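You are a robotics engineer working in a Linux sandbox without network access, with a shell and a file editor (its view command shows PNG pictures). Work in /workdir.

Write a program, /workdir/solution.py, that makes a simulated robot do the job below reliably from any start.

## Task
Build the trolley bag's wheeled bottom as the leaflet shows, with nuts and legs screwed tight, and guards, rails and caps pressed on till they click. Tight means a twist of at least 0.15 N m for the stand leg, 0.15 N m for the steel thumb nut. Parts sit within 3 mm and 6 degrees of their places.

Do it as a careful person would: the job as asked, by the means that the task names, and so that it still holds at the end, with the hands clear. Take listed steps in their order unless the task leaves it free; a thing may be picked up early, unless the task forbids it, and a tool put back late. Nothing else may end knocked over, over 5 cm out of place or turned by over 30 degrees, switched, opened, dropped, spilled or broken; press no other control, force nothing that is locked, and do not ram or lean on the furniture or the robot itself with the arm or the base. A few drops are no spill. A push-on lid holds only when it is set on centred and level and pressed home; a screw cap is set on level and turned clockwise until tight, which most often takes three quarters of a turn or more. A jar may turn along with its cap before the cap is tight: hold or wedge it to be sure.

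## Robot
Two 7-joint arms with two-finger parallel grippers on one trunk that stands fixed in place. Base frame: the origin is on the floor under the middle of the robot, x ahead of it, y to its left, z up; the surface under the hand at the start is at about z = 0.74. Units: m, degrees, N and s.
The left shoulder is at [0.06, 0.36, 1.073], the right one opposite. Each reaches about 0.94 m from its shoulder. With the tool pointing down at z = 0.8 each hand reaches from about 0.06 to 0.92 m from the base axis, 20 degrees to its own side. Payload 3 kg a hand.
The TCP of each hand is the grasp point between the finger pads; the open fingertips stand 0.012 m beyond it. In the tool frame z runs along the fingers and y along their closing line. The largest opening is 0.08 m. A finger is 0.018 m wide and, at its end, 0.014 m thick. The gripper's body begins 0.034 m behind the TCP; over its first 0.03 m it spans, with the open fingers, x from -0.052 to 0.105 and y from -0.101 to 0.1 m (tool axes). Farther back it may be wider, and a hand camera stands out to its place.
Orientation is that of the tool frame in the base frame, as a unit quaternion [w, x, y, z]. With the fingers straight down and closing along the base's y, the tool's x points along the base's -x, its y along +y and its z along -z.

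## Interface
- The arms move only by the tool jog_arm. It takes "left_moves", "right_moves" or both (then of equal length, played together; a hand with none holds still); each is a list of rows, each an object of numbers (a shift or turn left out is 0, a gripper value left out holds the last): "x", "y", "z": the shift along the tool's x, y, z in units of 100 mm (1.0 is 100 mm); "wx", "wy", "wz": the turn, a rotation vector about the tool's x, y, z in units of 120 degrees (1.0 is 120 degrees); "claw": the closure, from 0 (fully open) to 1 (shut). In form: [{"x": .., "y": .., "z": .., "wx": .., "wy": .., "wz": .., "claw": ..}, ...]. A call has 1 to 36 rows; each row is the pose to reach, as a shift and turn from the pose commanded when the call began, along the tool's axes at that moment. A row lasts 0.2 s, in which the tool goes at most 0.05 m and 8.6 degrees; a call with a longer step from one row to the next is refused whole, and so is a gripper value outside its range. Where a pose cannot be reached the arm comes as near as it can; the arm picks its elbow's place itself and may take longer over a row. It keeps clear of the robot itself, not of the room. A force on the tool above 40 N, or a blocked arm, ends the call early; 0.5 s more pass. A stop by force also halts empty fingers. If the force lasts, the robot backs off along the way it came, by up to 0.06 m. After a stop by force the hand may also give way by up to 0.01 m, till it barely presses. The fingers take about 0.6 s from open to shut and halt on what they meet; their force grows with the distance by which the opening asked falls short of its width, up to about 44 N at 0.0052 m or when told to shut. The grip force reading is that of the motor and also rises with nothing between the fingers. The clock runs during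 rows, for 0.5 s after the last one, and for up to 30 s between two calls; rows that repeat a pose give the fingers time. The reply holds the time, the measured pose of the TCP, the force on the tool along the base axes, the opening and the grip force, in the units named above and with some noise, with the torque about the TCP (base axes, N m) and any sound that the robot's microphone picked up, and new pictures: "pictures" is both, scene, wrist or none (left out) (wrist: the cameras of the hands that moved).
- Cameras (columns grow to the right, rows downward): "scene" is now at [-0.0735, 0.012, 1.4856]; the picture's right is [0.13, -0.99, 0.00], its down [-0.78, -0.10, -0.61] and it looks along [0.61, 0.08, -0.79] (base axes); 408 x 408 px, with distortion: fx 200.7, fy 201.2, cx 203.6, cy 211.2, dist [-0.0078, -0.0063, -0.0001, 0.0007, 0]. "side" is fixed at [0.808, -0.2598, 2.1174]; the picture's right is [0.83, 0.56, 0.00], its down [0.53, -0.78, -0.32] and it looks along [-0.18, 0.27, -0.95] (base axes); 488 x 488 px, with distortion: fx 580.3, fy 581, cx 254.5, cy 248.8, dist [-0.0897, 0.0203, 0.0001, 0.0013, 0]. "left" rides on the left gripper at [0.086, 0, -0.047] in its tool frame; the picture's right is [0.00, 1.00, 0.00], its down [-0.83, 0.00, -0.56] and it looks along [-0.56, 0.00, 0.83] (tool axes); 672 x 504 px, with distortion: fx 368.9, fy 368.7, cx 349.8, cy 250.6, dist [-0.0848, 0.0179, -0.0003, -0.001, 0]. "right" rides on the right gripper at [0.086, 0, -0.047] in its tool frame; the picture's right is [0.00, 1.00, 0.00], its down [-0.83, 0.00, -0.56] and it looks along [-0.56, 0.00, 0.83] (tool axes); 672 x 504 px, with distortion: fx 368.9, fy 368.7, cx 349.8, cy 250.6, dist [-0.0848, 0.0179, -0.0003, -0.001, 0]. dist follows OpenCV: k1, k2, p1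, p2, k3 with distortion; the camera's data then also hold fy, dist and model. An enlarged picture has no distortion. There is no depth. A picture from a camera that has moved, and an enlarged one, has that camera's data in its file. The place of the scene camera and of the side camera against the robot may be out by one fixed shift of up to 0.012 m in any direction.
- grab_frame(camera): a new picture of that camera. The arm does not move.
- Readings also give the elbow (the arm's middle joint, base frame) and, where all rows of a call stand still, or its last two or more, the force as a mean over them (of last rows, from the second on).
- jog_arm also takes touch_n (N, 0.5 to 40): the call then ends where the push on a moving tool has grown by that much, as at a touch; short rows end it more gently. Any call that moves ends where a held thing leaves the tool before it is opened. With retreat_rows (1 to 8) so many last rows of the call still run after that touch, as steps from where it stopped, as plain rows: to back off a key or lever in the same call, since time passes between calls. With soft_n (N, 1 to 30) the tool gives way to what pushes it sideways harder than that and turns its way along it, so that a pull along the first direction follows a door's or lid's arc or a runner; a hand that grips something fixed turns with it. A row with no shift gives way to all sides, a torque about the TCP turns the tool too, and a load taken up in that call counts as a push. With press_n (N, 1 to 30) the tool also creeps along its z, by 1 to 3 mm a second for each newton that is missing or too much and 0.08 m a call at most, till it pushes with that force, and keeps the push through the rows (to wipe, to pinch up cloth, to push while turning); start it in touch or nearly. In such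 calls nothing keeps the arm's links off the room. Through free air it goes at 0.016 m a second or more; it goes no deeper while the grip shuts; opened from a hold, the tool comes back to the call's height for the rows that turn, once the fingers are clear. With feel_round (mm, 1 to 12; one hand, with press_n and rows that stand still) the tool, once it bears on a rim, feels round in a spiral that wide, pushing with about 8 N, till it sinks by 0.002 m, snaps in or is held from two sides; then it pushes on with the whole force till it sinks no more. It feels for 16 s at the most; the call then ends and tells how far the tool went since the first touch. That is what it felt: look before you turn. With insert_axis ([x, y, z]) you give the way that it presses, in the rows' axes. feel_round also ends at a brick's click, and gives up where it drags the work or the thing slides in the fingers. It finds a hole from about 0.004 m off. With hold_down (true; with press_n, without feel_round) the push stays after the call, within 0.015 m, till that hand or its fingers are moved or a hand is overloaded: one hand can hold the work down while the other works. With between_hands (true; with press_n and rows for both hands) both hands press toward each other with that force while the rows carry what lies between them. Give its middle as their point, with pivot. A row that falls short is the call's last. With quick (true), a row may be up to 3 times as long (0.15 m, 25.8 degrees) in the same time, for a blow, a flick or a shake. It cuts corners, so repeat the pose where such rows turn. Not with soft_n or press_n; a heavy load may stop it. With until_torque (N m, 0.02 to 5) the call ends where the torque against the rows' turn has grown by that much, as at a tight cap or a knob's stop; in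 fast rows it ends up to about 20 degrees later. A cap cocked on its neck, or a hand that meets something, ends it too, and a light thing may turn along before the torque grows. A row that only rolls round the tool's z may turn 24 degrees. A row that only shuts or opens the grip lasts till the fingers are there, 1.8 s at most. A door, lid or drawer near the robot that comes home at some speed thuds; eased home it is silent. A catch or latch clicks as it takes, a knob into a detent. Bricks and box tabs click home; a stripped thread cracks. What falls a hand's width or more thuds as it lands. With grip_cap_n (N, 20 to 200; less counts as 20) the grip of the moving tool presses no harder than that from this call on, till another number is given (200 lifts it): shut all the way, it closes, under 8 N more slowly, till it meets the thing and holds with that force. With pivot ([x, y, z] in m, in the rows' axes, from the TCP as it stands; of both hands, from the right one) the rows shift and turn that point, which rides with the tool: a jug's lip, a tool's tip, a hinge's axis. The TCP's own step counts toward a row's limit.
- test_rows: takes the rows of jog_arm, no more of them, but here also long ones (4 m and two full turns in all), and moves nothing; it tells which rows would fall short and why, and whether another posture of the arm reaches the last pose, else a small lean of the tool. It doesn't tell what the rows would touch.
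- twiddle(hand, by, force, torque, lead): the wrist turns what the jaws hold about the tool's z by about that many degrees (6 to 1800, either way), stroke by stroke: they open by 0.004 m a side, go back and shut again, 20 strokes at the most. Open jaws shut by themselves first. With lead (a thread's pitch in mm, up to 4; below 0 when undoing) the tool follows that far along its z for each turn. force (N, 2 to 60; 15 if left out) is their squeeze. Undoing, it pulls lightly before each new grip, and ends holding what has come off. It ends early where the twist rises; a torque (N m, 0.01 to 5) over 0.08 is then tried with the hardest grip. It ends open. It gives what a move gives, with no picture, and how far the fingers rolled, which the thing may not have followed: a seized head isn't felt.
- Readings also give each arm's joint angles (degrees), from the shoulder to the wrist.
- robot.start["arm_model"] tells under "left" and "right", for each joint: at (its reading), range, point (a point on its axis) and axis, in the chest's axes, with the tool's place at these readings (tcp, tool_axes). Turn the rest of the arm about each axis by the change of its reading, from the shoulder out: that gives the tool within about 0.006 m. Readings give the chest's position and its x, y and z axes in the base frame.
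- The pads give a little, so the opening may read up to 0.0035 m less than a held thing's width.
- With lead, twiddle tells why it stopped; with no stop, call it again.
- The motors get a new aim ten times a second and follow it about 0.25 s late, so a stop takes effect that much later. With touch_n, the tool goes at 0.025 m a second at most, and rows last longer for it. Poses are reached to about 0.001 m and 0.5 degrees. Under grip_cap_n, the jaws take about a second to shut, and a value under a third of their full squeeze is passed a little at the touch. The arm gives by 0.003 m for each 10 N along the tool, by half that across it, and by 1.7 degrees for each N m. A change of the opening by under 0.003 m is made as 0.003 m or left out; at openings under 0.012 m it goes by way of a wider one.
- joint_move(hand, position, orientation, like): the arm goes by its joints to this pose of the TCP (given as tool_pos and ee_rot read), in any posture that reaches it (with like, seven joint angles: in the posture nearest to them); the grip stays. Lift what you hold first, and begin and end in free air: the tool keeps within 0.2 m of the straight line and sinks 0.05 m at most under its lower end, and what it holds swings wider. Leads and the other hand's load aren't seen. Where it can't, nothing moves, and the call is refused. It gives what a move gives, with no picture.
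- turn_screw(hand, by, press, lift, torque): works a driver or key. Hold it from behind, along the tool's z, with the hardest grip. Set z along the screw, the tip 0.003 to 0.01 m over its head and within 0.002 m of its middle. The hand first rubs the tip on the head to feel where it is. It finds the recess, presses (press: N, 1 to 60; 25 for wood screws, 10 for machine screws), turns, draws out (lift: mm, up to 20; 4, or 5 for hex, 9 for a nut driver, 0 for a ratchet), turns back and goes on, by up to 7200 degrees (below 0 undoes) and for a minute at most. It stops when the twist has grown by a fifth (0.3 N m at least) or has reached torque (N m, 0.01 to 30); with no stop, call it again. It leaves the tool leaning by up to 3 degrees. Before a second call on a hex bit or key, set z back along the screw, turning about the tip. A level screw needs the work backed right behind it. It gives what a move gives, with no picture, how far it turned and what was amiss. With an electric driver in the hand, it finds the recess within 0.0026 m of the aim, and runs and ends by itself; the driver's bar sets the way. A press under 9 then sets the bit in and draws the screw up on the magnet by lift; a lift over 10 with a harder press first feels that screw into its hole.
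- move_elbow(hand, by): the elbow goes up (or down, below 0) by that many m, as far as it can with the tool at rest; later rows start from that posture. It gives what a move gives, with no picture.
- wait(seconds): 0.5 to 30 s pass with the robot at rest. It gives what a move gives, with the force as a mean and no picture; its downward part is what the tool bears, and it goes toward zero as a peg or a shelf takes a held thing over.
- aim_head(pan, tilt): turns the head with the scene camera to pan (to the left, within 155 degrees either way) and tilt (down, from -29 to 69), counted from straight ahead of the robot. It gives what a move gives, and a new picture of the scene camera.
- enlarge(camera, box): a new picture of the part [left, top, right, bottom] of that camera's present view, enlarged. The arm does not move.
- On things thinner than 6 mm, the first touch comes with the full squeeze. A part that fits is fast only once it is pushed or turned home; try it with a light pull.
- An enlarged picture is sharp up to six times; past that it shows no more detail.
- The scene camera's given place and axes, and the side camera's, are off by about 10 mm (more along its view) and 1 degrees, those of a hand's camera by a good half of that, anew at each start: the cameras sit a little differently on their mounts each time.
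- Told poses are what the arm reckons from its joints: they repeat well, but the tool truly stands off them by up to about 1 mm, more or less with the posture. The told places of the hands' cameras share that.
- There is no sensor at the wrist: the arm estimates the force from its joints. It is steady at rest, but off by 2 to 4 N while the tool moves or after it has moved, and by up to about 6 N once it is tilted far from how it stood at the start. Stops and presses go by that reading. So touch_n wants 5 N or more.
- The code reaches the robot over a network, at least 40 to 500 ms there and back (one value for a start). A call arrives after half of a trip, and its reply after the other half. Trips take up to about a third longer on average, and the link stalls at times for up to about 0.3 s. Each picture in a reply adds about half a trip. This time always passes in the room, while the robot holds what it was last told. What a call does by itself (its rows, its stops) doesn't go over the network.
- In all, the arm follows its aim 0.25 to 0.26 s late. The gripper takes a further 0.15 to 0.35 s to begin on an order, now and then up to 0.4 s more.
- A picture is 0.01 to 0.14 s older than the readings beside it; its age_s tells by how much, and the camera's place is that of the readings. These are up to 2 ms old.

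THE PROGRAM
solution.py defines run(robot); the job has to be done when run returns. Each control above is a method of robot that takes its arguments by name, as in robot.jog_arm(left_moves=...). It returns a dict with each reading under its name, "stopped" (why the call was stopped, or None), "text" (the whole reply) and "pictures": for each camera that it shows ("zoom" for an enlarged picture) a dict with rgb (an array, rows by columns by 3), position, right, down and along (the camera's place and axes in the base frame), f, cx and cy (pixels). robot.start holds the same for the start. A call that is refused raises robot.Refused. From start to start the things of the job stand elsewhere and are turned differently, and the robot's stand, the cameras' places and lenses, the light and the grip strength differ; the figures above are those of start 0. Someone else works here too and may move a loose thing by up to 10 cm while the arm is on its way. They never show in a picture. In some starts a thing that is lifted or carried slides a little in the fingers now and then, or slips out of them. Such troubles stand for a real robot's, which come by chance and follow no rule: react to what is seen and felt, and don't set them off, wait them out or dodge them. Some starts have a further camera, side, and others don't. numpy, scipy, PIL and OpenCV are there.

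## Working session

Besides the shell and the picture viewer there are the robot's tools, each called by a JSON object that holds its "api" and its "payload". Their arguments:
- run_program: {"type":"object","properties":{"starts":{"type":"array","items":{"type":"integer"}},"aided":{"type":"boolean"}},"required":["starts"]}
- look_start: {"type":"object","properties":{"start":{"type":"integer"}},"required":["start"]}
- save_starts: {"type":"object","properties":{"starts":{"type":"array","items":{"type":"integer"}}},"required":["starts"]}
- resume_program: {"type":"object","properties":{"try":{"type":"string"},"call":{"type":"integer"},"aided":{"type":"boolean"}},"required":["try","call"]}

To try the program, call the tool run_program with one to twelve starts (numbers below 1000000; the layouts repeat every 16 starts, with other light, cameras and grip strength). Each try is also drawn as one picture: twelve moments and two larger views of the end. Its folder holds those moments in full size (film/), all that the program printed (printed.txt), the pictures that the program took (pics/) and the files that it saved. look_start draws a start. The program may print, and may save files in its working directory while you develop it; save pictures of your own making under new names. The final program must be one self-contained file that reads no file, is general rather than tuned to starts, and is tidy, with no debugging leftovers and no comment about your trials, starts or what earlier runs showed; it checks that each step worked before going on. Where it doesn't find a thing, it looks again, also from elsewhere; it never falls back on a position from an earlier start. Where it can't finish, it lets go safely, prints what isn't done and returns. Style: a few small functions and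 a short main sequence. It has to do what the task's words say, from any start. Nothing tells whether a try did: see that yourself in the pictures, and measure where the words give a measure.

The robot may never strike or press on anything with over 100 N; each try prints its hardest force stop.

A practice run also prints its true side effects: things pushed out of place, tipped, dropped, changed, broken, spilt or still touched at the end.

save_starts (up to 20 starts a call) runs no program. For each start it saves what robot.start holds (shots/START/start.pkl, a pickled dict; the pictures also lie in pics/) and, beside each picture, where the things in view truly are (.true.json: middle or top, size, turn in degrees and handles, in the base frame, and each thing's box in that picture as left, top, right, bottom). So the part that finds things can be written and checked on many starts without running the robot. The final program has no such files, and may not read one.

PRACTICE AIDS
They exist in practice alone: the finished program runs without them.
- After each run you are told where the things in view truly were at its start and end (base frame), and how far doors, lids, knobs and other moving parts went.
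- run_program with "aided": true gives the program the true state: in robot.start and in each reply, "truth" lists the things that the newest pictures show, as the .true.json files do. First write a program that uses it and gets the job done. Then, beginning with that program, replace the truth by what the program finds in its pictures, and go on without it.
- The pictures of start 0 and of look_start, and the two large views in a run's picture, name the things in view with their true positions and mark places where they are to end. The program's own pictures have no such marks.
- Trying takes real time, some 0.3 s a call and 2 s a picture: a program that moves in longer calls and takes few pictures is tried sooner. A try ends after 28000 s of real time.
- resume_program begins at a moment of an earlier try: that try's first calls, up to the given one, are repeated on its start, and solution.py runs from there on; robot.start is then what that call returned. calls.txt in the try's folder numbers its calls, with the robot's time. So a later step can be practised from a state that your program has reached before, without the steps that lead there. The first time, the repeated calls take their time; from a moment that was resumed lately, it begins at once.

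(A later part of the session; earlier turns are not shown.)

```bash
cd /workdir; cat src/d_motion.py src/e_plan.py src/z_dev.py
```

```text
# ---------------------------------------------------------------- moving

PLAIN_POSTURE = [-34, -25, 0, 150, 0, 55, -14]


class Trouble(Exception):
    """A step has failed; it may be tried again after a new look."""


def tool_pose(position, yaw, pitch=0, roll=0):
    return shift(*position) @ turn("z", yaw) @ turn("y", pitch) @ turn("x", roll) @ DOWN


class Arm:
    """One arm with its hand camera. Poses are in the bench's axes, which calibration ties to the arm's own."""

    def __init__(self, robot, side):
        self.robot, self.side = robot, side
        self.sign = 1 if side == "left" else -1
        self.reading = robot.start
        self.frame, self.sag, self.mount_error = np.eye(4), np.eye(4), np.eye(4)
        self.white, self.other, self.clicked = None, None, False
        self.rest = tool_pose((0.36, 0.56 * self.sign, 1.0), 20 * self.sign)

    def read(self, name):
        return self.reading[f"{self.side}_{name}"]

    @property
    def pose(self):
        T = shift(*self.read("tool_pos"))
        T[:3, :3] = Rotation.from_quat(np.roll(self.read("ee_rot"), -1)).as_matrix()
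        return self.sag @ self.frame @ T

    @property
    def shoulder(self):
        return self.frame[:3, 3] + (0.06, 0.36 * self.sign, 1.073)

    @property
    def opening(self):
        return self.read("grip_width")

    def holds(self, width):
        """Whether the shut fingers stand as on a thing of this width in mm."""
        return abs(self.opening / MM - width + 0.8) < 2.2

    def at(self, T):
        miss = untwist(inv(self.pose) @ T)
        return norm(miss[:3]) < 0.02 and norm(miss[3:]) < 0.1

    def bearing(self, point):
        return np.degrees(np.arctan2(point[..., 1] - self.shoulder[1], point[..., 0] - self.shoulder[0]))

    def angles(self, T):
        """Yaw, pitch and roll of tool poses, the yaw counted within the wrist's range."""
        yaw, pitch, roll = np.degrees([np.arctan2(-T[..., 1, 0], -T[..., 0, 0]), np.arcsin(T[..., 2, 0]),
                                       np.arctan2(T[..., 2, 1], -T[..., 2, 2])])
        middle = self.bearing(T[..., :3, 3]) - 45 * self.sign
        return np.array([middle + (yaw - middle + 180) % 360 - 180, pitch, roll])

    def wrist(self, T, upward=1):
        """The middle of the wrist at tool poses; it stands out from the tool's axis toward the shoulder."""
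        axis = T[..., :3, 2]
        top = T[..., :3, 3] - 0.207 * axis
        way = (self.shoulder - top) * (1, 1, upward)
        return top + 0.088 * unit(way - np.sum(way * axis, -1, keepdims=True) * axis)

    def bend(self, T):
        """The angle of the wrist's middle joint at tool poses, with the elbow up."""
        reach = self.wrist(T, upward=0) - self.shoulder
        d = norm(reach, axis=-1)
        forearm = np.arcsin(-reach[..., 2] / d) + np.arccos(((d * d + 0.0476) / (0.7856 * d)).clip(-1, 1))
        outward = np.arctan2(np.sum(T[..., :2, 2] * unit(reach[..., :2]), -1), -T[..., 2, 2])
        return 78 - np.degrees(forearm + outward)

    def strain(self, T):
        """How awkward tool poses are: 0 is easy, and over 1 is out of reach."""
        stretch = norm(self.wrist(T) - self.shoulder, axis=-1)
        spin = abs(self.angles(T)[0] - self.bearing(T[..., :3, 3]) + 45 * self.sign)
        spin = spin + (angle(T[..., :3, 2], (0, 0, -1)) - 10).clip(0, 40)
        from_other_arm = norm(T[..., :2, 3] - 0.207 * T[..., :2, 2] - (0.25, -0.49 * self.sign), axis=-1)
        return np.max([(stretch - 0.66) / 0.055, (0.3 - stretch) / 0.1, (spin - 110) / 45, (-10 - self.bend(T)) / 16,
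                       (0.3 - from_other_arm) / 0.1], 0).clip(0)

    def rows(self, poses):
        rows = []
        for T in poses:
            v = untwist(inv(self.pose) @ T)
            rows.append(dict(zip(("x", "y", "z", "wx", "wy", "wz"), [*v[:3] * 10, *np.degrees(v[3:]) / 120])))
        return rows

    def call(self, control, **arguments):
        try:
            self.reading = {**self.reading, **control(**arguments)}
        except self.robot.Refused as refusal:
            raise Trouble(f"the {self.side} arm refuses a move ({refusal})") from refusal
        self.clicked |= any(sound in self.reading["text"].partition("heard")[2] for sound in ("snap", "click"))

    def jog(self, rows, **options):
        """Plays rows and returns why they were stopped, or None."""
        self.call(self.robot.jog_arm, **{f"{self.side}_moves": rows}, **options)
        note(self, rows, options)  #DEV
        return self.reading["stopped"]

    def line(self, start, end, step=0.045):
        """Poses from start to end, near enough to one another to serve as rows."""
        a, b = np.r_[start[:3, 3], self.angles(start)], np.r_[end[:3, 3], self.angles(end)]
        n = int(max(norm(b[:3] - a[:3]) / step, np.abs(b[3:] - a[3:]).sum() / 8)) + 1
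        return [tool_pose(p[:3], *p[3:]) for p in np.linspace(a, b, n + 1)[1:]]

    def path(self, corners, step=0.045):
        return [T for a, b in zip((self.pose, *corners), corners) for T in self.line(a, b, step)]

    def go(self, *corners, step=0.045, **options):
        """Moves along straight lines through the corners; returns why it was stopped, or None."""
        path = self.path(corners, step)
        for _ in range(8):
            stopped = self.jog(self.rows(path[:21]), **options)
            if stopped or len(path) <= 21:
                return stopped
            path = self.path(path[21:22], step) + path[22:]
        return "it does not get there"

    def settle(self, T):
        """Takes up what a move has left undone; the arm moves in whole mm along the base's axes."""
        for _ in range(3):
            miss = (T[:3, 3] - self.pose[:3, 3]) / MM
            step = np.where(abs(miss) > 0.6, np.rint(miss), 0) * MM
            aim = (T if norm(untwist(inv(self.pose) @ T)[3:]) > 0.01 else self.pose).copy()
            aim[:3, 3] = self.pose[:3, 3] + step
            if np.allclose(aim, self.pose) or self.go(aim):
                break
        return norm(self.pose[:3, 3] - T[:3, 3]) < 2 * MM

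    def route(self, T):
        """The corners of the easier way to T: straight there, or with the hand upright while it turns."""
        middle = (self.pose[:3, 3] + T[:3, 3]) / 2
        ways = [T], [tool_pose(middle, self.angles(S)[0]) for S in (self.pose, T)] + [T]
        return min(ways, key=lambda way: max(1, self.strain(np.array(self.path(way))).max()))

    def travel(self, T, height):
        """Goes up to the height, across, and down to T, once the other arm is out of the way."""
        self.other.park()
        if self.go(*(shift(z=max(0, height - S[2, 3])) @ S for S in (self.pose, *self.route(T))), T):
            raise Trouble(f"the {self.side} arm was stopped on its way")

    def grip(self, opening):
        self.jog([{"claw": float(np.clip(1 - opening / 0.08, 0, 1))}])

    def look(self, screens=()):
        """A new picture. The camera's told place is steadier than the tool's, so the tool's is tied to it."""
        self.call(self.robot.grab_frame, camera=self.side)
        view = View(self.reading["pictures"][self.side])
        view.told = self.frame @ view.told
        view.pose = view.told @ self.mount_error
        view.tool = view.told @ inv(CAMERA)
        self.sag = shift(*view.tool[:3, 3] - self.pose[:3, 3]) @ self.sag
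        view.screens = [(fingers(self.opening, 4 if self.white is None else 0.5), view.tool), *screens]
        keep(self, view)  #DEV
        return view

    def vantage(self, target, distance, pitch=25, swing=0):
        """An easy tool pose from which the camera sees the target, as nearly in the way asked as can be."""
        poses = []
        for lean, more in product((pitch, pitch - 12, pitch - 25, pitch - 40, 45), (0, 30, -30)):
            T = tool_pose((0, 0, 0), self.bearing(target) + swing + more, lean)
            poses.append(shift(*target - apply(T @ CAMERA, (0, -0.12 * distance, distance))) @ T)
        return min(poses, key=lambda T: max(self.strain(T), 0.7))

    def twisted(self):
        """Whether the upper arm or the forearm has wound up on the way."""
        return max(map(abs, self.read("joint angles")[2:5:2])) > 45

    def parked(self):
        return self.at(self.rest)

    def park(self):
        """Takes the hand out of the way, and there lets a twisted arm go back to its plain posture."""
        with suppress(Trouble):
            if not self.parked():
                self.go(shift(z=max(0, 0.93 - self.pose[2, 3])) @ self.pose, self.rest)
            if self.twisted() or not self.parked():
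                orientation = np.roll(Rotation.from_matrix(self.rest[:3, :3]).as_quat(), 1)
                self.call(self.robot.joint_move, hand=self.side, position=self.rest[:3, 3].tolist(),
                          orientation=orientation.tolist(), like=PLAIN_POSTURE)
                note(self, [], {"joint_move": 1})  #DEV


# ---------------------------------------------------------------- planning

STOP_COST = 10
EDGE_SPOTS = [(x, k * (145 - d)) for k in (1, -1) for d in (15, 19) for x in (-42, -50)]
EDGE_SPOTS += [(d - 105, y) for d in (15, 19) for y in (-70, 0, 70)]
SPOTS = EDGE_SPOTS + [(x, y) for x in (-6, 60) for y in (0, 50, -50)] + [(-150, y) for y in (0, 50, -50, 100, -100)]


@dataclass(eq=False)
class Grasp:
    tool: np.ndarray  # the tool's pose in the part's axes
    width: float
    cost: float


@dataclass(eq=False)
class Move:
    """An arm takes a part and puts it at a goal, given in the base's axes; that is its seat if the move is final."""
    arm: Arm
    grasp: Grasp
    spin: np.ndarray  # the turn of the part onto itself that brings it under the grasp
    goal: np.ndarray
    final: bool
    stroke: float = 0  # how far the hand can turn the part on its seat


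@lru_cache(maxsize=None)
def grasps(kind):
    """The grasps for a kind. A leaning finger grips with its lower corner, and at the upper end of the part."""
    found, upright, middle = [], turn("x", -kind.rests[0]), kind.shape.middle[2] / MM
    leans = range(-min(kind.lean, 170), kind.lean + 1, 10)
    rolls = (0, 3, -3) if kind.lean < 90 and not kind.round else (0,)
    offsets = sorted({0, kind.aside, -kind.aside})
    for (n, (z, yaw, width, over)), lean, roll, x in product(enumerate(kind.holds), leans, rolls, offsets):
        height = middle + (z - middle) * np.clip(2 * np.cos(np.radians(lean)), -1, 1)
        corner = 5 * np.sin(np.radians(2 * lean)) * (height < 10)
        tool = upright @ shift(x * MM, 0, height * MM) @ turn("z", yaw) @ turn("y", lean) @ turn("x", roll) @ DOWN
        depths = [(over, 0), (0.6 * over, 1.2), (0.2 * over, 2.4)] + [(3.3 - z, 7)] * (3.3 < z < 7 and lean % 180 == 0)
        found += [Grasp(tool @ shift(corner * MM, 0, (depth + width / 2 * abs(np.radians(roll)) - 12) * MM),
                        width, cost + 3 * n + abs(roll) + 8 * (x != 0)) for depth, cost in depths]
    return found


def spins(kind):
    """The turns that leave a part looking the same and standing the same way."""
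    stance = turn("x", kind.rests[0])
    step = 15 if kind.round and kind.rests[0] == 0 else 180
    return np.array([inv(stance) @ turn("z", a) @ stance for a in range(0, 360, step)])


class Planner:
    """Chooses arms and grasps for one part among the other things on the bench; later attempts choose more freely."""

    def __init__(self, arms, bench, part, attempt=0):
        self.arms, self.bench, self.kind = arms, bench, part.kind
        self.grasps, self.spins = grasps(part.kind), spins(part.kind)
        self.grasp_costs = np.array([g.cost for g in self.grasps])
        self.whim = lambda shape, rng=np.random.default_rng(attempt): min(attempt, 4) * rng.random(shape)
        heights = bench.heights(without=part).astype(np.float32)
        self.margins = [(cv2.dilate(heights, disc(m * CELL)), cost) for m, cost in ((0, 5), (1, 1.5), (3, 0))]
        self.wrist_floor = cv2.dilate(heights, np.ones((61, 61))) + 0.07

    def crowding(self, tools, width):
        """What it costs that the hand comes near things at these poses; infinite where it touches them."""
        costs, i = np.full(len(tools), np.inf), np.arange(len(tools))
        tools = tools.astype(np.float32)
        points = hand_points(width) @ tools[:, :3, :3].transpose(0, 2, 1) + tools[:, None, :3, 3]
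        for heights, cost in self.margins:
            i = i[(points[i, :, 2] - heights[cells(points[i])]).min(1) > 0.6 * MM]
            costs[i] = cost
        return costs

    def effort(self, arm, tools):
        """What it costs an arm to stand at these poses and to rise from them; infinite where it cannot."""
        strain, wrist = np.maximum(arm.strain(tools), arm.strain(shift(z=0.08) @ tools)), arm.wrist(tools, upward=0)
        cost = 3 * strain ** 2 + abs(arm.angles(tools)[0] - arm.bearing(tools[:, :3, 3])) / 120
        return np.where((strain <= 1) & (wrist[:, 2] > self.wrist_floor[cells(wrist)]), cost, np.inf)

    def costs(self, poses, lean_cost=lambda lean: lean / 15, steepest=64):
        """The cost of holding the part at each pose with each arm and each grasp."""
        costs = np.full((len(poses), len(self.arms), len(self.grasps)), np.inf)
        for g, grasp in enumerate(self.grasps):
            tools = poses @ grasp.tool
            lean = angle(tools[:, :3, 2], (0, 0, -1))
            i = np.flatnonzero((lean < steepest) & (abs(tools[:, 2, 1]) < 0.62))
            costs[i, :, g] = np.transpose([self.effort(arm, tools[i]) + lean_cost(lean[i]) for arm in self.arms])
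            i = i[costs[i, :, g].min(1) < np.inf]
            costs[i, :, g] += self.crowding(tools[i], grasp.width)[:, None]
        return costs + self.whim(costs.shape)

    def mountings(self, seat):
        """The costs at the seat by (stroke, spin, arm, grasp), and those strokes."""
        poses = shift(z=self.kind.drop * MM) @ seat @ self.spins
        if self.kind.finish != "screw":
            return self.costs(poses, lambda lean: lean / 6, 41)[None], [0]
        costs, steps = self.costs(poses, lambda lean: lean ** 2 / 14, 21), np.arange(3, 11)
        return np.array([np.max([np.roll(costs, k, 0) for k in range(n + 1)], 0) + 12 / n for n in steps]), 15 * steps

    def stands(self):
        """The ways to lay the part on a free and flat spot, each as the list of poses that look the same."""
        shape, ground, found = self.kind.shape, self.bench.ground(), []
        firm = grown(self.bench.on_mat(), -20 * MM)
        lowest, highest = cv2.erode(ground * firm, disc(3 * CELL)), self.margins[-1][0]
        for spot, roll in product(SPOTS, self.kind.rests[:3 if self.kind.lean > 60 else 1]):
            x, y, _ = apply(self.bench.base, np.array([*spot, 0]) * MM)
            z = ground[cells((x, y))]
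            for yaw in range(0, 360 if roll % 180 else 1 if self.kind.round else 180, 15):
                poses = resting(shape, roll, heading(self.bench.base) + yaw, x, y, z) @ self.spins
                under = cells(apply(poses[0], shape.points))
                if highest[under].max() - lowest[under].min() < MM:
                    found.append(poses[abs(poses[:, 2, 1]) < 0.01] if len(poses) > 2 else poses)
        return found

    def next_move(self, pose, seat):
        """The first move on the cheapest way from a pose to the seat, or None."""
        picks, (mountings, strokes) = self.costs(pose @ self.spins), self.mountings(seat)
        start, finish = picks.min(0) + self.grasp_costs, mountings.min((0, 1)) + 2 * self.grasp_costs
        onward = finish
        stands = self.stands() if (start + finish).min() > start.min() + finish.min() + STOP_COST else []
        if stands:
            poses, ends, drop = np.concatenate(stands), np.cumsum([len(s) for s in stands])[:-1], self.kind.drop
            places = {z: np.split(self.costs(shift(z=z * MM) @ poses), ends) for z in {drop, 0}}
            setting, taking = (np.array([p.min(0) for p in places[z]]) for z in (drop, 0))
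            for _ in range(3):
                stops = setting + STOP_COST + (taking + self.grasp_costs + onward).min((1, 2), keepdims=True)
                onward = np.minimum(finish, stops.min(0))
        a, g = np.unravel_index((start + onward).argmin(), start.shape)
        log("cost", round((start + onward)[a, g], 1), "direct", round((start + finish).min(), 1), "start", round(start.min(), 1), "finish", round(finish.min(), 1), len(stands))  #DEV
        if start[a, g] + onward[a, g] == np.inf:
            return None
        pick = self.arms[a], self.grasps[g], self.spins[picks[:, a, g].argmin()]
        if onward[a, g] < finish[a, g]:
            n = stops[:, a, g].argmin()
            return Move(*pick, inv(self.bench.base) @ stands[n][places[drop][n][:, a, g].argmin()], False)
        k, s = np.unravel_index(mountings[..., a, g].argmin(), mountings.shape[:2])
        return Move(*pick, inv(self.bench.base) @ seat @ self.spins[s], True, strokes[k])

def overlay(v,items,sc=2,crop=None,gain=1.3):
    im=cv2.resize((255*(v.rgb[...,::-1]/255.)**(1/gain)).astype(np.uint8),None,fx=sc,fy=sc,interpolation=cv2.INTER_CUBIC)
    allp=[np.zeros((0,2))]
    for sh,T,*txt in items:
        uv=(v.outline(sh,T)[1]+0.5)*sc-0.5; allp.append(uv)
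        for p in uv: cv2.circle(im,(int(p[0]*16),int(p[1]*16)),10,(0,255,255),-1,cv2.LINE_AA,4)
        if txt and len(uv): cv2.putText(im,txt[0],tuple(int(a) for a in uv.min(0)),0,0.45,(255,255,255),1)
    a=np.vstack(allp)
    if crop is not None and len(a):
        lo=np.maximum(a.min(0)-crop,0).astype(int); hi=(a.max(0)+crop).astype(int)
        im=im[lo[1]:hi[1],lo[0]:hi[0]]
    return im

import pickle as _pk
np.set_printoptions(suppress=True,linewidth=200,legacy='1.25')
LOG=[]; SHOTS=[0]; TAG=['']; HOME={}
def log(*a):
    with open('log.txt','a') as f: print(*a,file=f)
def note(arm,rows,options):
    r=arm.reading
    extra=[l[:260] for l in r['text'].split('\n') if l and not l.startswith(('left_','right_','left j','right j','chest','head','time'))]
    log('   .',r['time_s'],arm.side[0],len(rows),options or '',(arm.pose[:3,3]*1e3).round(1),arm.angles(arm.pose).round(1),arm.read('contact_force'),arm.read('wrist_torque')[2],arm.opening,'J',*np.rint(arm.read('joint angles')).astype(int),'E',round(arm.read('elbow')[2],2),*extra)
def keep(arm,view):
    SHOTS[0]+=1; p=dict(arm.reading['pictures'][arm.side]); p.update(side=arm.side,frame=arm.frame,mount_error=arm.mount_error,tool=arm.pose,opening=arm.opening,white=arm.white,tag=TAG[0])
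    view.n=SHOTS[0]; _pk.dump(p,open(f'p{SHOTS[0]:03d}.pkl','wb')); log('   picture',SHOTS[0],TAG[0])
def reload(path):
    p=_pk.load(open(path,'rb')); v=View(p); v.told=p['frame']@v.told; v.pose=v.told@p['mount_error']; v.tool=p['tool']; v.opening=p['opening']; v.p=p
    return v

def dump(name,arms,bench,**more):
    d=dict(arms={a.side:(a.frame,a.sag,a.mount_error,a.white,0) for a in arms},base=bench.base,mat=np.packbits(bench.mat),board=np.packbits(bench.board),
      loose=[(p.kind.name,p.pose,p.trust) for p in bench.loose],mounted=[(p.kind.name,p.pose,p.trust) for p in bench.mounted],time=max(a.reading['time_s'] for a in arms),**more)
    _pk.dump(d,open(f'state_{name}.pkl','wb')); log('STATE',name,d['time'])
def restore(d,robot):
    arms=[Arm(robot,s) for s in ('right','left')]; arms[0].other,arms[1].other=arms[::-1]
    for a in arms: a.frame,a.sag,a.mount_error,a.white,_=d['arms'][a.side]
    b=Bench(d['base']); b.mat,b.board=(np.unpackbits(d[k])[:b.mat.size].reshape(b.mat.shape)>0 for k in('mat','board'))
    b.loose,b.mounted=([Part(KINDS[n],T,t) for n,T,t in d[k]] for k in('loose','mounted'))
    return arms,b
NAMES={id(k.shape):n for n,k in {**KINDS,'base':SHELL}.items()}
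def record(what,kind,pose,views):
    with open('obs.pkl','ab') as f: _pk.dump((what,kind.name,pose,[(v.n,[(NAMES[id(s)],T) for s,T in v.screens if id(s) in NAMES]) for v in views]),f)
def observations(run):
    out=[]
    with open(f'/workdir/runs/{run}/obs.pkl','rb') as f:
        while f.peek(1): out.append(_pk.load(f))
    return out
def revive(run,n,screens=()):
    v=reload(f'/workdir/runs/{run}/p{n:03d}.pkl'); v.n=n; v.screens=[(fingers(v.opening,.5),v.told@inv(CAMERA))]+[({**KINDS,'base':SHELL}[k].shape,T) for k,T in screens]; return v
```

```bash
cd /workdir; cat src/f_job.py
```

```text
# ---------------------------------------------------------------- getting ready

ATTEMPTS = 6


def floor(bench, poses, load=()):
    """The height of the hand that clears everything at these poses; load: points of a held part, in the tool's axes."""
    points = np.vstack([hand_points(80), *load])
    heights = cv2.dilate(bench.heights(), disc(12 * MM))
    return 0.02 + max((heights[cells(p)] - p[:, 2]).max() for p in (apply(T, points) - (0, 0, T[2, 3]) for T in poses))


def fly(arm, bench, T, load=()):
    """Goes to T, just high enough to clear everything even if the load slides down in the fingers."""
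    for afresh in (arm.twisted() and not len(load), True):
        if afresh:
            arm.park()
        arm.travel(T, min(1.05, floor(bench, [arm.pose, *arm.path(arm.route(T), 0.02)], load) + 0.015))
        if arm.at(T):
            return
    raise Trouble(f"the {arm.side} arm does not get to the place")


def look_at(arm, bench, target, distance, pitch, swing=0):
    """A view of the target, taken with open fingers from a place clear of everything."""
    T = arm.vantage(target, distance, pitch, swing)
    fly(arm, bench, shift(z=max(0, floor(bench, [T]) - T[2, 3])) @ T)
    if arm.opening < 0.079:
        arm.grip(0.08)
    return arm.look()


def nearest(arms, point):
    return min(arms, key=lambda arm: norm(arm.shoulder - point))


def locate_base(arm):
    """Looks for the base from high up, from one place after another."""
    for x, y, swing in ((0.58, 0, 0), (0.62, 0.1, 40), (0.55, -0.1, -40), (0.72, 0, 0), (0.45, 0, 0)):
        arm.travel(arm.vantage(np.array([x, y, TABLE]), 0.55, 20, swing), 1.0)
        view = arm.look()
        base = find_base(view, mat_colour(view))
        if base is not None:
            return base
    raise Trouble("the base is not to be seen")


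def calibrate(arm, base):
    """Measures how the arm's camera is mounted, and returns the base's pose as this arm sees it."""
    for attempt in range(3):
        TAG[0] = "cal"  #DEV
        base = locate_base(arm) if attempt or base is None else base
        views = []
        for distance, pitch, swing in ((0.3, 25, 0), (0.3, 25, -70), (0.19, 10, 70), (0.24, -15, 0)):
            target = base[:3, 3] + (-0.02, 0.02 * arm.sign, 0)
            arm.travel(arm.vantage(target, distance, pitch, swing * arm.sign), 0.88)
            views.append(arm.look())
        error, base = hand_eye(views, base)
        for view in views:
            view.pose = view.told @ error
        log("cal", arm.side, untwist(error).round(4), base[:3, 3].round(4), [round(v.agreement(BASE, base)[0], 2) for v in views])  #DEV
        if min(support(view, BASE, base) for view in views) > 0.5:
            arm.mount_error, arm.white = error, mat_colour(views[0])
            return base
    raise Trouble(f"the {arm.side} camera could not be calibrated")


def survey(arm, bench, attempt=0):
    """Views of the bench on the arm's side; each attempt looks from other places."""
    TAG[0] = "survey"  #DEV
    views = []
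    offset = 0.025 * min(attempt, 3) * np.array([np.cos(2.4 * attempt), np.sin(2.4 * attempt)])
    spots = [(0.1, 0.02), (0.09, 0.3), (-0.1, 0.3)] + [(-0.12, 0.05)] * (attempt > 0) + [(0, 0.5)] * (attempt > 1)
    for x, y in spots + offset:
        views.append(look_at(arm, bench, bench.base[:3, 3] + (x, y * arm.sign, -0.02), 0.36, 25))
        bench.colours(views[-1], arm.white)
    return views


def get_ready(arms):
    """Calibrates both cameras on the base and takes stock of the bench."""
    bench, views = None, []
    for arm in arms:
        base = calibrate(arm, bench and bench.base)
        bench = bench or Bench(base)
        arm.frame = shift(*(bench.base - base)[:3, 3].clip(-6 * MM, 6 * MM))
        views += [(view, arm.white) for view in survey(arm, bench)]
    for view, white in views:
        bench.notice(view, white)
    log([(p.kind.name, round(p.trust, 2), round(tilt(p.kind, p.pose))) for p in bench.loose])  #DEV
    return bench


def find_base_again(arm, bench):
    TAG[0] = "base again"  #DEV
    for _ in range(3):
        if bench.follow_base(look_at(arm, bench, bench.base[:3, 3], 0.3, 25)):
            return
        base = locate_base(arm)
        bench.put_base(min(base, base @ turn("z", 180), key=lambda T: norm(T - bench.base)))
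    raise Trouble("the base cannot be made out")


def look_round(arms, bench, kind, attempt):
    """Finds the loose parts anew, and searches more widely where none of the kind turns up."""
    views = [(view, arm.white) for arm in sorted(arms, key=Arm.parked) for view in survey(arm, bench, attempt)]
    for lost in (None, kind):
        if not (lost and bench.lying(kind)):
            for view, white in views:
                bench.notice(view, white, lost)
    log([(p.kind.name, round(p.trust, 2), round(tilt(p.kind, p.pose))) for p in bench.loose])  #DEV


# ---------------------------------------------------------------- taking and setting

def settled(kind, T):
    """A measured pose, set exactly level where it is so within what the pictures can tell."""
    stance = turn("x", kind.rests[0])
    if kind.name == "nut" and T[2, 2] < 0:
        T = T @ about(kind.shape.middle, turn("x", 180))
    T = tidied(kind, T)
    if kind.name == "wheel":
        T = T if T[2, 1] > 0 else T @ turn("z", 180)
    level = levelled(T @ inv(stance)) @ stance
    level = shift(*apply(T, kind.shape.middle) - apply(level, kind.shape.middle)) @ level
    return level if abs(apply(T - level, kind.shape.corners)[:, 2]).max() < 2.3 * MM else T


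def measure(bench, part, views):
    """Fits a part's pose to several views, all of which have to show it there; it may also lie rolled over."""
    views, shape = [view.behind(bench.near(part)) for view in views], part.shape
    rolls = [0] + [180] * (180 in part.kind.rests) + [90, 270] * (shape is RAIL)
    starts = [part.pose @ about(shape.middle, turn("x", roll)) for roll in rolls]
    fits = [Part(part.kind, fit(shape, T, views, (3, 3, 3, 5, 5, 5), WIDE[2:])) for T in starts]
    pose = max(fits, key=lambda p: merit(p, views)).pose
    part.trust = min(support(view, shape, pose) for view in views)
    log("measure", part.kind.name, (apply(pose, shape.middle) * 1e3).round(1), round(tilt(part.kind, settled(part.kind, pose)), 1), round(tilt(part.kind, tidied(part.kind, pose)), 1), [round(support(v, shape, pose), 2) for v in views], [round(merit(p, views)) for p in fits])  #DEV
    record("measure", part.kind, pose, views)  #DEV
    if part.trust < 0.42:
        bench.loose.remove(part)
        raise Trouble(f"the {part.kind.name} is not where it was seen")
    part.pose = settled(part.kind, pose)


def inspect(arm, bench, part):
    """Looks at a part from close by and from two sides; returns it as now seen, and the views."""
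    TAG[0] = "inspect " + part.kind.name  #DEV
    views = [look_at(arm, bench, part.middle, 0.2, 22)]
    bench.notice(views[0], arm.white)
    found = [p for p in bench.lying(part.kind) if norm(p.middle - part.middle) < 0.03]
    if not found:
        raise Trouble(f"the {part.kind.name} is no longer where it was")
    part = min(found, key=lambda p: norm(p.middle - part.middle))
    views.append(look_at(arm, bench, part.middle, 0.17, -8))
    measure(bench, part, views)
    return part, views


def above(tool, by):
    """A tool pose drawn back upward, square to the fingers' closing line."""
    return shift(*by * unit(np.array([0, 0, 1]) - tool[2, 1] * tool[:3, 1])) @ tool


def approach(arms, bench, part, seat, attempt):
    """Brings a hand over a part, having measured it; returns the part and its next move."""
    arm = nearest(arms, part.middle)
    part, views = inspect(arm, bench, part)
    for _ in range(3):
        planned = part.pose
        move = Planner(arms, bench, part, attempt).next_move(planned, bench.base @ seat.pose)
        if not move:
            raise Trouble(f"there is no way to bring the {part.kind.name} to its place")
        log("plan", move.arm.side, move.final, move.arm.angles(planned @ move.spin @ move.grasp.tool).round(), move.arm.angles(bench.base @ move.goal @ move.grasp.tool).round(), (move.goal[:3, 3] * 1e3).round(), round(tilt(part.kind, move.goal)), move.grasp.cost, move.stroke)  #DEV
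        if move.arm is not arm:
            arm, views = move.arm, [look_at(move.arm, bench, part.middle, 0.2, 15)]
        tool = planned @ move.spin @ move.grasp.tool
        fly(arm, bench, above(tool, 0.05))
        TAG[0] = "over " + part.kind.name  #DEV
        views.append(arm.look())
        measure(bench, part, views)
        move.spin = min(spins(part.kind), key=lambda s: norm(part.pose @ s @ move.grasp.tool - tool))
        if norm(untwist(inv(tool) @ part.pose @ move.spin @ move.grasp.tool)[3:]) < np.radians(10):
            return part, move
    raise Trouble(f"the {part.kind.name} cannot be made out")


def close_on(arm, tool, width):
    """Lets the open fingers down to a pose and shuts them on a thing of this width in mm."""
    if abs(arm.opening / MM - width - 7) > 2:
        arm.grip((width + 7) * MM)
    arm.go(above(tool, 0.024))
    arm.settle(above(tool, 0.024))
    arm.go(tool, step=4 * MM, touch_n=9)
    if norm(arm.pose[:3, 3] - tool[:3, 3]) > 2.5 * MM:
        raise Trouble("the fingers do not get down to the part")
    miss = untwist(inv(arm.pose) @ tool)
    arm.grip(0)
    log("taken", round(arm.opening / MM - width, 1), (miss * (1e3, 1e3, 1e3, 57, 57, 57)).round(1))  #DEV
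    if not arm.holds(width):
        raise Trouble("the fingers have missed the part")
    return miss


def release(arm, width):
    """Opens the fingers just enough, and rises."""
    arm.grip(max(width * MM, arm.opening * (arm.opening > (width + 8) * MM)) + 7 * MM)
    clear = above(arm.pose, 0.035)
    arm.go(clear)
    if arm.pose[2, 3] < clear[2, 3] - 3 * MM:
        arm.go(clear)


def in_hand(view, kind, held):
    """A held part's pose in the tool's axes, measured again. Small shifts along the line of sight count less."""
    expected = view.tool @ held
    starts = [expected, view.slide(kind.shape, expected, 30, view.tool[:3, 1])]
    pose, _ = best_fit(kind.shape, starts, view, (1.5, 0.3, 1.5, 0.6, 2, 0.3), axes=view.tool)
    slip = untwist(inv(view.tool) @ pose @ inv(held))
    record("hover", kind, pose, [view])  #DEV
    log("held", kind.name, (slip * (1e3, 1e3, 1e3, 57, 57, 57)).round(1), round(support(view, kind.shape, pose), 2))  #DEV
    if support(view, kind.shape, pose) < 0.38 or norm(slip[:3]) > 5 * MM or norm(slip[3:]) > np.radians(10):
        raise Trouble(f"the {kind.name} has slipped in the fingers")
    return shift(-0.6 * slip[0].clip(-MM, MM)) @ twist(slip) @ held


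def hover(bench, kind, move, held):
    """Carries a part to above its goal and looks again at both; returns how it is held, and where it has to go."""
    arm = move.arm
    arm.go(above(arm.pose, 0.02))
    fly(arm, bench, shift(z=(kind.lead + 22) * MM) @ bench.base @ move.goal @ inv(held), apply(held, kind.shape.points))
    TAG[0] = "hover " + kind.name  #DEV
    view = arm.look()
    held = in_hand(view, kind, held)
    view = view.behind([(kind.shape, view.tool @ held)])
    if not bench.follow_base(view) and move.final:
        raise Trouble("the base has moved")
    goal = bench.base @ move.goal
    for shape, cradle in bench.built():
        if shape is CRADLE and norm((cradle - goal)[:2, 3]) < 5 * MM:
            seen = view.behind([(s, T) for s, T in bench.built() if s in (NUT, WHEEL)])
            host = fit(CRADLE, cradle, [seen], (0.5, 0.5, 0.2, 0.05, 0.05, 0.5))
            log("host", (untwist(inv(cradle) @ host) * (1e3, 1e3, 1e3, 57, 57, 57)).round(1), np.round(seen.agreement(CRADLE, host), 2))  #DEV
            goal = host @ inv(cradle) @ goal
    return held, goal


def lower(arm, tool, lead):
    """Lets the hand down to a pose, from lead mm above it, till it bears; returns by how many mm it falls short."""
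    start = shift(z=(lead + 3) * MM) @ tool
    arm.go(start)
    if not arm.settle(start):
        raise Trouble(f"the {arm.side} arm does not get to the place")
    arm.go(shift(z=tool[2, 3] - arm.pose[2, 3] - 4 * MM) @ arm.pose, step=1.5 * MM, touch_n=7)
    log("lowered", ((arm.pose[:3, 3] - tool[:3, 3]) * 1e3).round(1))  #DEV
    return (arm.pose[2, 3] - tool[2, 3]) / MM


def push(arm, force, **options):
    """Pushes straight down for a moment."""
    arm.jog([{"z": 0}] * 6, press_n=force, insert_axis=(-arm.pose[2, :3]).tolist(), **options)


def set_on(bench, kind, move, held):
    """Lowers a held part to its goal, feeling for the pins where it has to; returns the part's pose."""
    play = kind.play if move.final else 2.5 + kind.drop
    for _ in range(3):
        held, place = hover(bench, kind, move, held)
        tool = place @ inv(held)
        short = lower(move.arm, tool, kind.lead)
        if short > play and move.final:
            push(move.arm, 12, feel_round=3)
            short = (move.arm.pose[2, 3] - tool[2, 3]) / MM
            log("felt", ((move.arm.pose[:3, 3] - tool[:3, 3]) * 1e3).round(1))  #DEV
        if short <= play or move.arm.clicked:
            return place
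    raise Trouble(f"the {kind.name} does not go down to its place")


def put_back(arm, bench, part, tool):
    """Sets a held part down where the hand, at this pose, took it."""
    arm.go(above(arm.pose, 0.02))
    fly(arm, bench, shift(z=0.03) @ tool, apply(inv(tool) @ part.pose, part.shape.points))
    lower(arm, tool, 20)
    bench.loose.append(part)


# ---------------------------------------------------------------- fastening

def swing(tool, axis, degrees):
    """A tool pose turned clockwise about the upright axis through a point, or about its own z if that is all but it."""
    if angle(tool[:3, 2], (0, 0, -1)) < 2.5:
        return tool @ turn("z", degrees)
    return about(axis, turn("z", -degrees)) @ tool


def stroke_poses(tool, axis, stroke):
    steps = int(np.ceil(stroke / (20 if angle(tool[:3, 2], (0, 0, -1)) < 2.5 else 8.4)))
    return [swing(tool, axis, a) for a in np.linspace(0, stroke, steps + 1)]


def wind(move, axis):
    """Makes as many strokes as one call holds, bearing down on the way there; True where the twist stopped it."""
    there = stroke_poses(move.arm.pose, axis, move.stroke)
    rows = move.arm.rows([shift(z=-2 * MM) @ T for T in (*there, there[-1])] + there[::-1] + there[:1])
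    rows[len(there)]["claw"], rows[-1]["claw"] = 1 - (move.grasp.width + 6) / 80, 1
    return bool(move.arm.jog(rows * (36 // len(rows)), until_torque=0.25))


def tighten(bench, seat, move, axis):
    """Turns on in small steps. The part is tight where it resists for long, forces the fingers apart or turns the base."""
    arm, twists, openings = move.arm, [], []

    def base_heading():
        bench.follow_base(arm.look([(seat.shape, bench.base @ seat.pose)]))
        return heading(bench.base)

    TAG[0] = "tighten"  #DEV
    arm.jog(arm.rows([shift(z=-2 * MM) @ arm.pose]))
    start = base_heading()
    for step in range(1, int(min(move.stroke, 75) / 3) + 1):
        arm.jog(arm.rows([swing(arm.pose, axis, 3)]))
        twists.append(arm.read("wrist_torque")[2])
        openings.append(arm.opening)
        resists = sum(twists[-6:]) / 6 > 0.3
        spreads = step > 2 and openings[-2] > min(openings[:-1]) + 0.15 * MM
        drags = (step % 5 == 0 or sum(twists[-2:]) / 2 > 0.22) and (start - base_heading() + 180) % 360 > 181.3
        if resists or spreads or drags:
            break
    log("tight" if resists or spreads or drags else "loose", seat.kind.name, int(resists), int(spreads), int(drags), round(start - heading(bench.base), 1), *[f"{t * 100:.0f}/{o * 1e4 % 100:.0f}" for t, o in zip(twists, openings)])  #DEV
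    return resists or spreads or drags


def screw(bench, seat, move):
    """Turns a part that stands on its thread till it is tight, and looks at it between the turns."""
    arm, width, gaps, wound, stopped = move.arm, move.grasp.width, [], False, False
    while len(gaps) < 30:
        TAG[0] = "screw"  #DEV
        gaps.append(bench.gap(seat, arm.look()))
        if gaps[-1] is None:
            raise Trouble(f"the {seat.kind.name} is not on its thread")
        place = bench.base @ move.goal
        try:
            close_on(arm, shift(z=1.5 * MM) @ place @ move.grasp.tool, width)
            wound = not (wound and gaps[-1] < (2 if stopped else 1.0))
            if wound:
                stopped = any(wind(move, place[:3, 3]) for _ in range(int(np.clip(gaps[-1] / 1.2, 1, 3))))
            elif tighten(bench, seat, move, place[:3, 3]):
                return
        finally:
            release(arm, width)
    raise Trouble(f"the {seat.kind.name} does not get tight")


def press(arm):
    """Presses a held part down, harder and harder, till it clicks."""
    for force in (15, 22, 30):
        if not arm.clicked:
            push(arm, force)
            log("pressed", force, arm.clicked, (arm.pose[:3, 3] * 1e3).round(1))  #DEV
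    if not arm.clicked:
        raise Trouble("the part does not click home")


# ---------------------------------------------------------------- the job

def transfer(bench, part, seat, move):
    """Carries out a move and lets go; on its seat the part is first pressed home or started on its thread."""
    arm, kind, grasp = move.arm, part.kind, move.grasp
    try:
        miss = close_on(arm, part.pose @ move.spin @ grasp.tool, grasp.width)
        bench.loose.remove(part)
        origin, arm.clicked = arm.pose, False
        try:
            place = set_on(bench, kind, move, twist(miss * (1, 0, 1, 0, 1, 0)) @ inv(grasp.tool))
        except Trouble:
            if arm.opening > 4 * MM:
                put_back(arm, bench, part, origin)
            raise
        if move.final and kind.finish == "screw":
            arm.jog(arm.rows(stroke_poses(shift(z=-MM) @ arm.pose, place[:3, 3], move.stroke)), until_torque=0.35)
        if move.final and kind.finish == "click":
            press(arm)
            seat.fast = True
    finally:
        release(arm, grasp.width)
    return Part(kind, place)


def bring(arms, bench, seat, attempt):
    """Brings a loose part to its seat, by way of other places where it has to be turned over or passed on."""
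    alike = bench.lying(seat.kind)
    if not alike:
        raise Trouble(f"no {seat.kind.name} is to be seen")
    alike.sort(key=lambda p: -p.trust - 0.2 * (norm(p.middle - bench.base[:3, 3]) < 0.17))
    part = alike[attempt // 2 % len(alike)]
    for _ in range(7):
        part, move = approach(arms, bench, part, seat, attempt)
        part = transfer(bench, part, seat, move)
        if move.final:
            return move
        bench.loose.append(part)
    raise Trouble(f"the {seat.kind.name} does not stay upright")


def resume(arms, bench, seat, attempt):
    """Takes stock after a failed step; returns a move for going on where the part is on its seat, else None."""
    arm = nearest(arms, (bench.base @ seat.pose)[:3, 3])
    find_base_again(arm, bench)
    TAG[0] = "seat"  #DEV
    middle = apply(bench.base @ seat.pose, seat.shape.middle)
    views = [look_at(arm, bench, middle, 0.17, 5 * (attempt % 3), swing) for swing in (35, -35)]
    gaps, place = [bench.gap(seat, view) for view in views], bench.base @ seat.pose
    there = None not in gaps and {"screw": True, "click": False, "": min(gaps) < 2.5}[seat.kind.finish]
    if not (there or seat.fast):
        bench.notice_stray(seat, views)
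        return look_round(arms, bench, seat.kind, attempt)
    bench.loose = [p for p in bench.loose if norm(p.middle - middle) > 0.015]
    move = Planner(arms, bench, seat, attempt).next_move(place, place)
    if not (move and move.final):
        raise Trouble(f"there is no way to get at the {seat.kind.name}")
    fly(move.arm, bench, above(bench.base @ move.goal @ move.grasp.tool, 0.04), apply(inv(move.grasp.tool), seat.shape.points))
    return move


def mount(arms, bench, seat, attempt):
    """Puts a part on its seat and fastens it; it counts as mounted only where it is then seen there."""
    move = attempt and resume(arms, bench, seat, attempt) or bring(arms, bench, seat, attempt)
    if seat.kind.finish == "screw" and not seat.fast:
        screw(bench, seat, move)
        seat.fast = True
    TAG[0] = "check " + seat.kind.name  #DEV
    gap = bench.gap(seat, move.arm.look())
    if gap is None or gap > 2.5:
        seat.fast &= seat.kind.finish == "click"
        raise Trouble(f"the {seat.kind.name} does not sit in its place")
    bench.mounted.append(seat)


def within_reach(arms, bench):
    """The base's pose, drawn toward the robot as far as it takes for an upright hand to reach every nut."""
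    for pull in np.arange(0, 0.08, 0.005):
        base = shift(-pull) @ bench.base
        tools = np.array([tool_pose(apply(base, np.array([x, y, 20]) * MM), 0) for x, y in CRADLE_STUDS])
        if np.min([arm.strain(tools) for arm in arms], 0).max() < 0.3:
            break
    return base


def slide_base(arms, bench, target, attempt):
    """Draws the base across the mat by one of its cradles, unless it is near the target already."""
    def arrived():
        return norm((bench.base - target)[:3, 3]) < 12 * MM and abs(heading(inv(target) @ bench.base)) < 10

    if attempt:
        find_base_again(min(arms, key=Arm.parked), bench)
    if arrived():
        return
    TAG[0] = "slide"  #DEV
    grips = [p.pose @ shift(z=0.028) @ DOWN for p in bench.mounted if p.shape is CRADLE]
    arm, grip = min(product(arms, grips), key=lambda c: c[0].strain(np.array([bench.base, target]) @ c[1]).max())
    fly(arm, bench, above(bench.base @ grip, 0.05))
    if not bench.follow_base(arm.look()):
        raise Trouble("the base has moved")
    try:
        close_on(arm, bench.base @ grip, 45)
        arm.go(shift(z=arm.pose[2, 3] - (target @ grip)[2, 3]) @ target @ grip, step=4 * MM, touch_n=15)
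        bench.put_base(arm.pose @ inv(grip))
    finally:
        release(arm, 45)
    find_base_again(arm, bench)
    if not arrived():
        raise Trouble("the base does not slide into place")


def persist(step, *arguments):
    """Carries out a step, and begins it again where it fails."""
    for attempt in range(ATTEMPTS):
        try:
            return step(*arguments, attempt)
        except Trouble as trouble:
            print(f"Trying again: {trouble}.")
            log("TROUBLE", trouble)  #DEV
    return log("GIVING UP")  #DEV
    raise Trouble("a step keeps failing")


def build(arms, bench, todo):
    """Mounts the parts in the leaflet's order. For the screwing, the base is drawn within reach if need be."""
    home = bench.base
    home = HOME.setdefault(0, home)  #DEV
    while todo:
        dump(20 - len(todo), arms, bench, home=home)  #DEV
        kind = todo[0].kind
        if kind.name == "nut" and bench.missing(kind) == 4:
            persist(slide_base, arms, bench, within_reach(arms, bench))
        if kind.name == "wheel" and bench.missing(kind) == 2:
            persist(slide_base, arms, bench, home)
        persist(mount, arms, bench, todo[0])
        todo.pop(0)


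def run(robot):
    arms = [Arm(robot, "right"), Arm(robot, "left")]
    arms[0].other, arms[1].other = arms[::-1]
    todo = leaflet()
    try:
        build(arms, get_ready(arms), todo)
    except Trouble as trouble:
        print(f"Stopped, as {trouble}. Not done: {', '.join(seat.kind.name for seat in todo)}.")
    for arm in arms:
        arm.park()
```

```bash
cd /workdir; for s in 0 4 6 8 9 13 17 18 19 21 23 26; do echo "== $s"; grep -E "^(INJECT|TROUBLE|GIVING|STATE)" runs/025_start$s/log.txt | grep -v "injected drop" | awk '{ if ($1=="STATE") {st=$2} else { $1=substr($1,1,1); printf "%s[%s] %s\n", "", st, $0} }' | sed 's/is to be seen/unseen/; s/there is no way to bring the/noway/; s/ to its place//; s/is not where it was seen/notwhere/; s/is no longer where it was/nolonger/; s/T the /T /' | uniq -c | awk '{$1=($1>1?$1"x":""); printf "%s;", $0}' | cut -c1-1100; echo; done
```

```text
== 0
 [0] I cradle [ 58. 185. 96.]; [1] T no cradle unseen;5x [1] T noway cradle; [1] G UP; [2] I nut [ -69. -434. 97.]; [3] I nut [ 8. 108. 90.]; [5] I nut [ -39. -101. 51.]; [5] T nut is not on its thread; [5] T nut nolonger;3x [5] T nut is not on its thread; [5] G UP; [9] I handle [-52. -67. 76.]; [9] T handle notwhere;3x [9] T noway handle; [14] I leg [-57. -99. 90.];6x [16] T noway wheel; [16] G UP;6x [17] T noway wheel; [17] G UP; [18] I guard [ 37. 108. 94.]; [18] T noway guard;6x [19] T noway guard; [19] G UP;

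== 4
 [0] I cradle [ 44. 148. 98.];3x [0] T fingers do not get down to the part;3x [1] T no cradle unseen; [1] T cradle nolonger;2x [1] T noway cradle; [1] G UP; [2] I nut [65. 30. 97.];5x [2] T nut does not get tight; [2] G UP; [4] I nut [ 91. -260. 67.]; [4] T nut notwhere;2x [4] T nut nolonger; [4] T nut notwhere; [4] T nut cannot be made out; [4] G UP;2x [5] T nut is not on its thread; [5] T nut notwhere; [5] T nut nolonger;2x [5] T nut is not on its thread; [5] G UP; [7] T rail notwhere; [7] I rail [ 62. -119. 63.];2x [7] T rail notwhere; [7] T rail nolonger; [7] T rail notwhere; [7] G UP; [8] T rail notwhere; [8] T rail has slipped in the fingers;4x [8] T rail notwhere; [8] G UP; [11] I cap [-63. -73. 68.];4x [15] T leg notwhere; [15] I leg [-76. 147. 121.]; [15] T leg nolonger; [15] G UP;6x [17] T wheel does not sit in its place; [17] G UP; [19] T part does not click home;5x [19] T no guard unseen; [19] G UP;

== 6
 [0] I cradle [ 55. 144. 97.];6x [1] T no cradle unseen; [1] G UP; [3] I nut [ -42. -221. 64.]; [5] T right arm does not get to the place;2x [5] T nut nolonger;2x [5] T nut notwhere; [5] T nut nolonger; [5] G UP; [6] I kick plate [ 98. -82. 69.]; [7] T rail does not go down; [8] I rail [ 47. -47. 68.]; [8] T noway rail;2x [8] T rail nolonger;2x [8] T rail notwhere; [8] G UP; [14] I leg [-45. -97. 87.]; [15] I leg [-75. -82. 102.];6x [17] T wheel does not sit in its place; [17] G UP;2x [19] T part does not click home;2x [19] T guard nolonger; [19] T noway guard; [19] T guard notwhere; [19] G UP;

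== 8
 [2] I nut [-151. 49. 65.]; [3] T nut notwhere; [4] I nut [ 57. -143. 100.];6x [5] T noway nut; [5] G UP; [11] I cap [-98. -72. 79.];5x [11] T cap notwhere; [11] G UP; [14] I leg [-69. 105. 92.]; [15] I leg [-95. -92. 92.]; [18] I guard [ 42. 108. 95.];2x [19] T guard nolonger; [19] T guard notwhere; [19] I guard [ 19. 161. 87.]; [19] T guard nolonger; [19] T guard notwhere; [19] G UP;

== 9
 [0] I cradle [ 36. 108. 64.]; [1] T no cradle unseen; [1] T cradle notwhere;3x [1] T cradle nolonger; [1] I cradle [ 39. -107. 122.]; [1] G UP; [3] I nut [ 115. -296. 89.]; [4] I nut [ 112. -245. 64.]; [5] T no nut unseen; [5] T nut nolonger; [5] T no nut unseen;2x [5] T nut nolonger; [5] T nut notwhere; [5] G UP; [6] T fingers do not get down to the part; [6] I kick plate [64. 27. 46.];4x [6] T noway kick plate; [6] G UP; [7] T part does not click home; [7] T right arm does not get to the place; [7] T left arm does not get to the place;2x [7] T right arm does not get to the place; [7] T left arm does not get to the place; [7] G UP; [8] T base has moved; [8] T right arm does not get to the place; [8] T right arm was stopped on its way; [8] T right arm does not get to the place; [8] T rail notwhere; [8] T fingers do not get down to the part; [8] G UP; [12] I collar [-70. 109. 56.];2x [12] T right arm does not get to the place; [15] T leg nolonger; [15] I leg [ -9. -54. 71.]; [17] I wheel [ 38. -109. 84.];2x [17] T wheel notwhere;3x [17] T wheel nolonger; [17] G UP; [19] T part does n

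== 13
 [0] I cradle [ 48. 146. 96.]; [1] T no cradle unseen; [1] T cradle nolonger;3x [1] T no cradle unseen; [1] T cradle nolonger; [1] G UP; [2] I nut [-159. -337. 99.]; [2] T noway nut; [3] I nut [-81. -91. 87.];5x [3] T nut does not get tight; [3] G UP; [5] I nut [ 16. -187. 66.];5x [5] T nut nolonger; [5] G UP; [11] I cap [-121. -224. 70.]; [13] I collar [ -83. -102. 54.]; [14] I leg [-115. 162. 104.];2x [15] T leg notwhere; [15] I leg [ -84. -101. 81.];2x [17] T wheel does not sit in its place; [17] T wheel nolonger;3x [17] T wheel does not sit in its place; [17] G UP; [19] T part does not click home;5x [19] T no guard unseen; [19] G UP;

== 17
 [0] I cradle [ 73. 225. 97.]; [1] T no cradle unseen;2x [1] T cradle notwhere; [1] T no cradle unseen;2x [1] T cradle notwhere; [1] G UP; [3] I nut [-22. 25. 89.]; [4] I nut [ -48. -305. 65.]; [7] I rail [ 30. -183. 67.]; [8] I rail [ 37. -49. 67.]; [10] I cap [-61. -36. 75.]; [12] I collar [-141. 404. 82.]; [12] T fingers do not get down to the part; [17] T no wheel unseen; [17] T wheel nolonger;3x [17] T no wheel unseen; [17] T wheel nolonger; [17] G UP; [19] T left arm was stopped on its way;5x [19] T part does not click home; [19] G UP;

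== 18
 [0] I cradle [ 37. 107. 64.];2x [1] T no cradle unseen;2x [1] T cradle nolonger;2x [1] T no cradle unseen; [1] G UP; [2] T fingers do not get down to the part; [3] I nut [-149. -427. 88.]; [4] T nut is not on its thread; [4] T left arm does not get to the place;2x [4] T nut notwhere;2x [4] T right arm does not get to the place; [4] G UP; [5] T nut notwhere; [6] I kick plate [ 81. -83. 58.];5x [6] T kick plate nolonger; [6] G UP; [7] T rail has slipped in the fingers; [13] I collar [-90. 155. 78.]; [14] I leg [-56. -29. 101.];5x [14] T fingers do not get down to the part; [14] G UP; [16] I wheel [ 36. 108. 101.]; [17] I wheel [ 56. -25. 135.]; [17] T no wheel unseen;2x [17] T wheel notwhere;2x [17] T wheel does not sit in its place; [17] G UP; [19] I guard [ -3. 147. 111.]; [19] T part does not click home; [19] T guard nolonger; [19] T no guard unseen;2x [19] T guard nolonger; [19] G UP;

== 19
 [0] I cradle [ 65. 151. 99.];6x [1] T no cradle unseen; [1] G UP; [2] I nut [ 34. -78. 63.]; [5] T right arm was stopped on its way; [6] I kick plate [ 99. -166. 61.]; [7] I rail [ 50. -210. 65.]; [8] I rail [44. -0. 65.]; [11] I cap [-59. -54. 49.];2x [11] T no cap unseen; [11] T cap notwhere;2x [11] T cap nolonger; [11] G UP; [13] I collar [-108. 69. 75.];5x [13] T fingers do not get down to the part; [13] G UP; [16] I wheel [ 32. 145. 138.];4x [17] T wheel does not sit in its place;2x [17] T noway wheel; [17] G UP; [19] T part does not click home; [19] T guard notwhere; [19] T part does not click home; [19] T no guard unseen; [19] T guard nolonger; [19] T no guard unseen; [19] G UP;

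== 21
 [2] I nut [ 8. -52. 97.]; [2] T left arm was stopped on its way; [3] I nut [-7. -4. 88.]; [3] T left arm was stopped on its way; [4] T nut nolonger; [4] T right arm was stopped on its way;3x [5] T nut nolonger; [5] I nut [ -5. -67. 96.]; [5] T nut does not get tight; [6] T right arm was stopped on its way; [8] I rail [44. -2. 48.]; [8] T noway rail;2x [8] T rail notwhere;2x [8] T noway rail; [8] G UP; [10] I cap [-58. 55. 49.]; [11] I cap [ -87. -136. 69.]; [12] I collar [-130. 196. 68.]; [15] I leg [-161. 197. 47.]; [15] T right arm was stopped on its way; [15] T leg has slipped in the fingers; [18] I guard [-12. 223. 111.]; [19] I guard [-38. 347. 112.];

== 23
 [0] I cradle [ 38. 108. 97.];4x [1] T no cradle unseen; [1] T cradle notwhere; [1] T cradle nolonger; [1] G UP; [5] I nut [ 111. -378. 71.]; [8] I rail [42. -6. 48.]; [8] T rail notwhere; [8] T rail does not go down; [8] T noway rail;2x [8] T rail notwhere; [8] G UP; [10] I cap [-79. -13. 76.];4x [16] T fingers do not get down to the part; [16] I wheel [ 37. 107. 100.];6x [17] T wheel does not sit in its place; [17] G UP; [19] I guard [ 35. -108. 96.];5x [19] T noway guard; [19] G UP;

== 26
 [4] I nut [ 89. -109. 93.]; [5] I nut [ -14. -107. 52.]; [7] I rail [ 52. -210. 98.]; [8] I rail [ 54. -85. 97.]; [8] T rail has slipped in the fingers; [9] I handle [-59. -43. 80.]; [11] I cap [-58. -54. 51.]; [14] I leg [-143. 10. 91.]; [16] I wheel [ 37. 107. 137.]; [17] I wheel [ 91. 133. 138.];
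```

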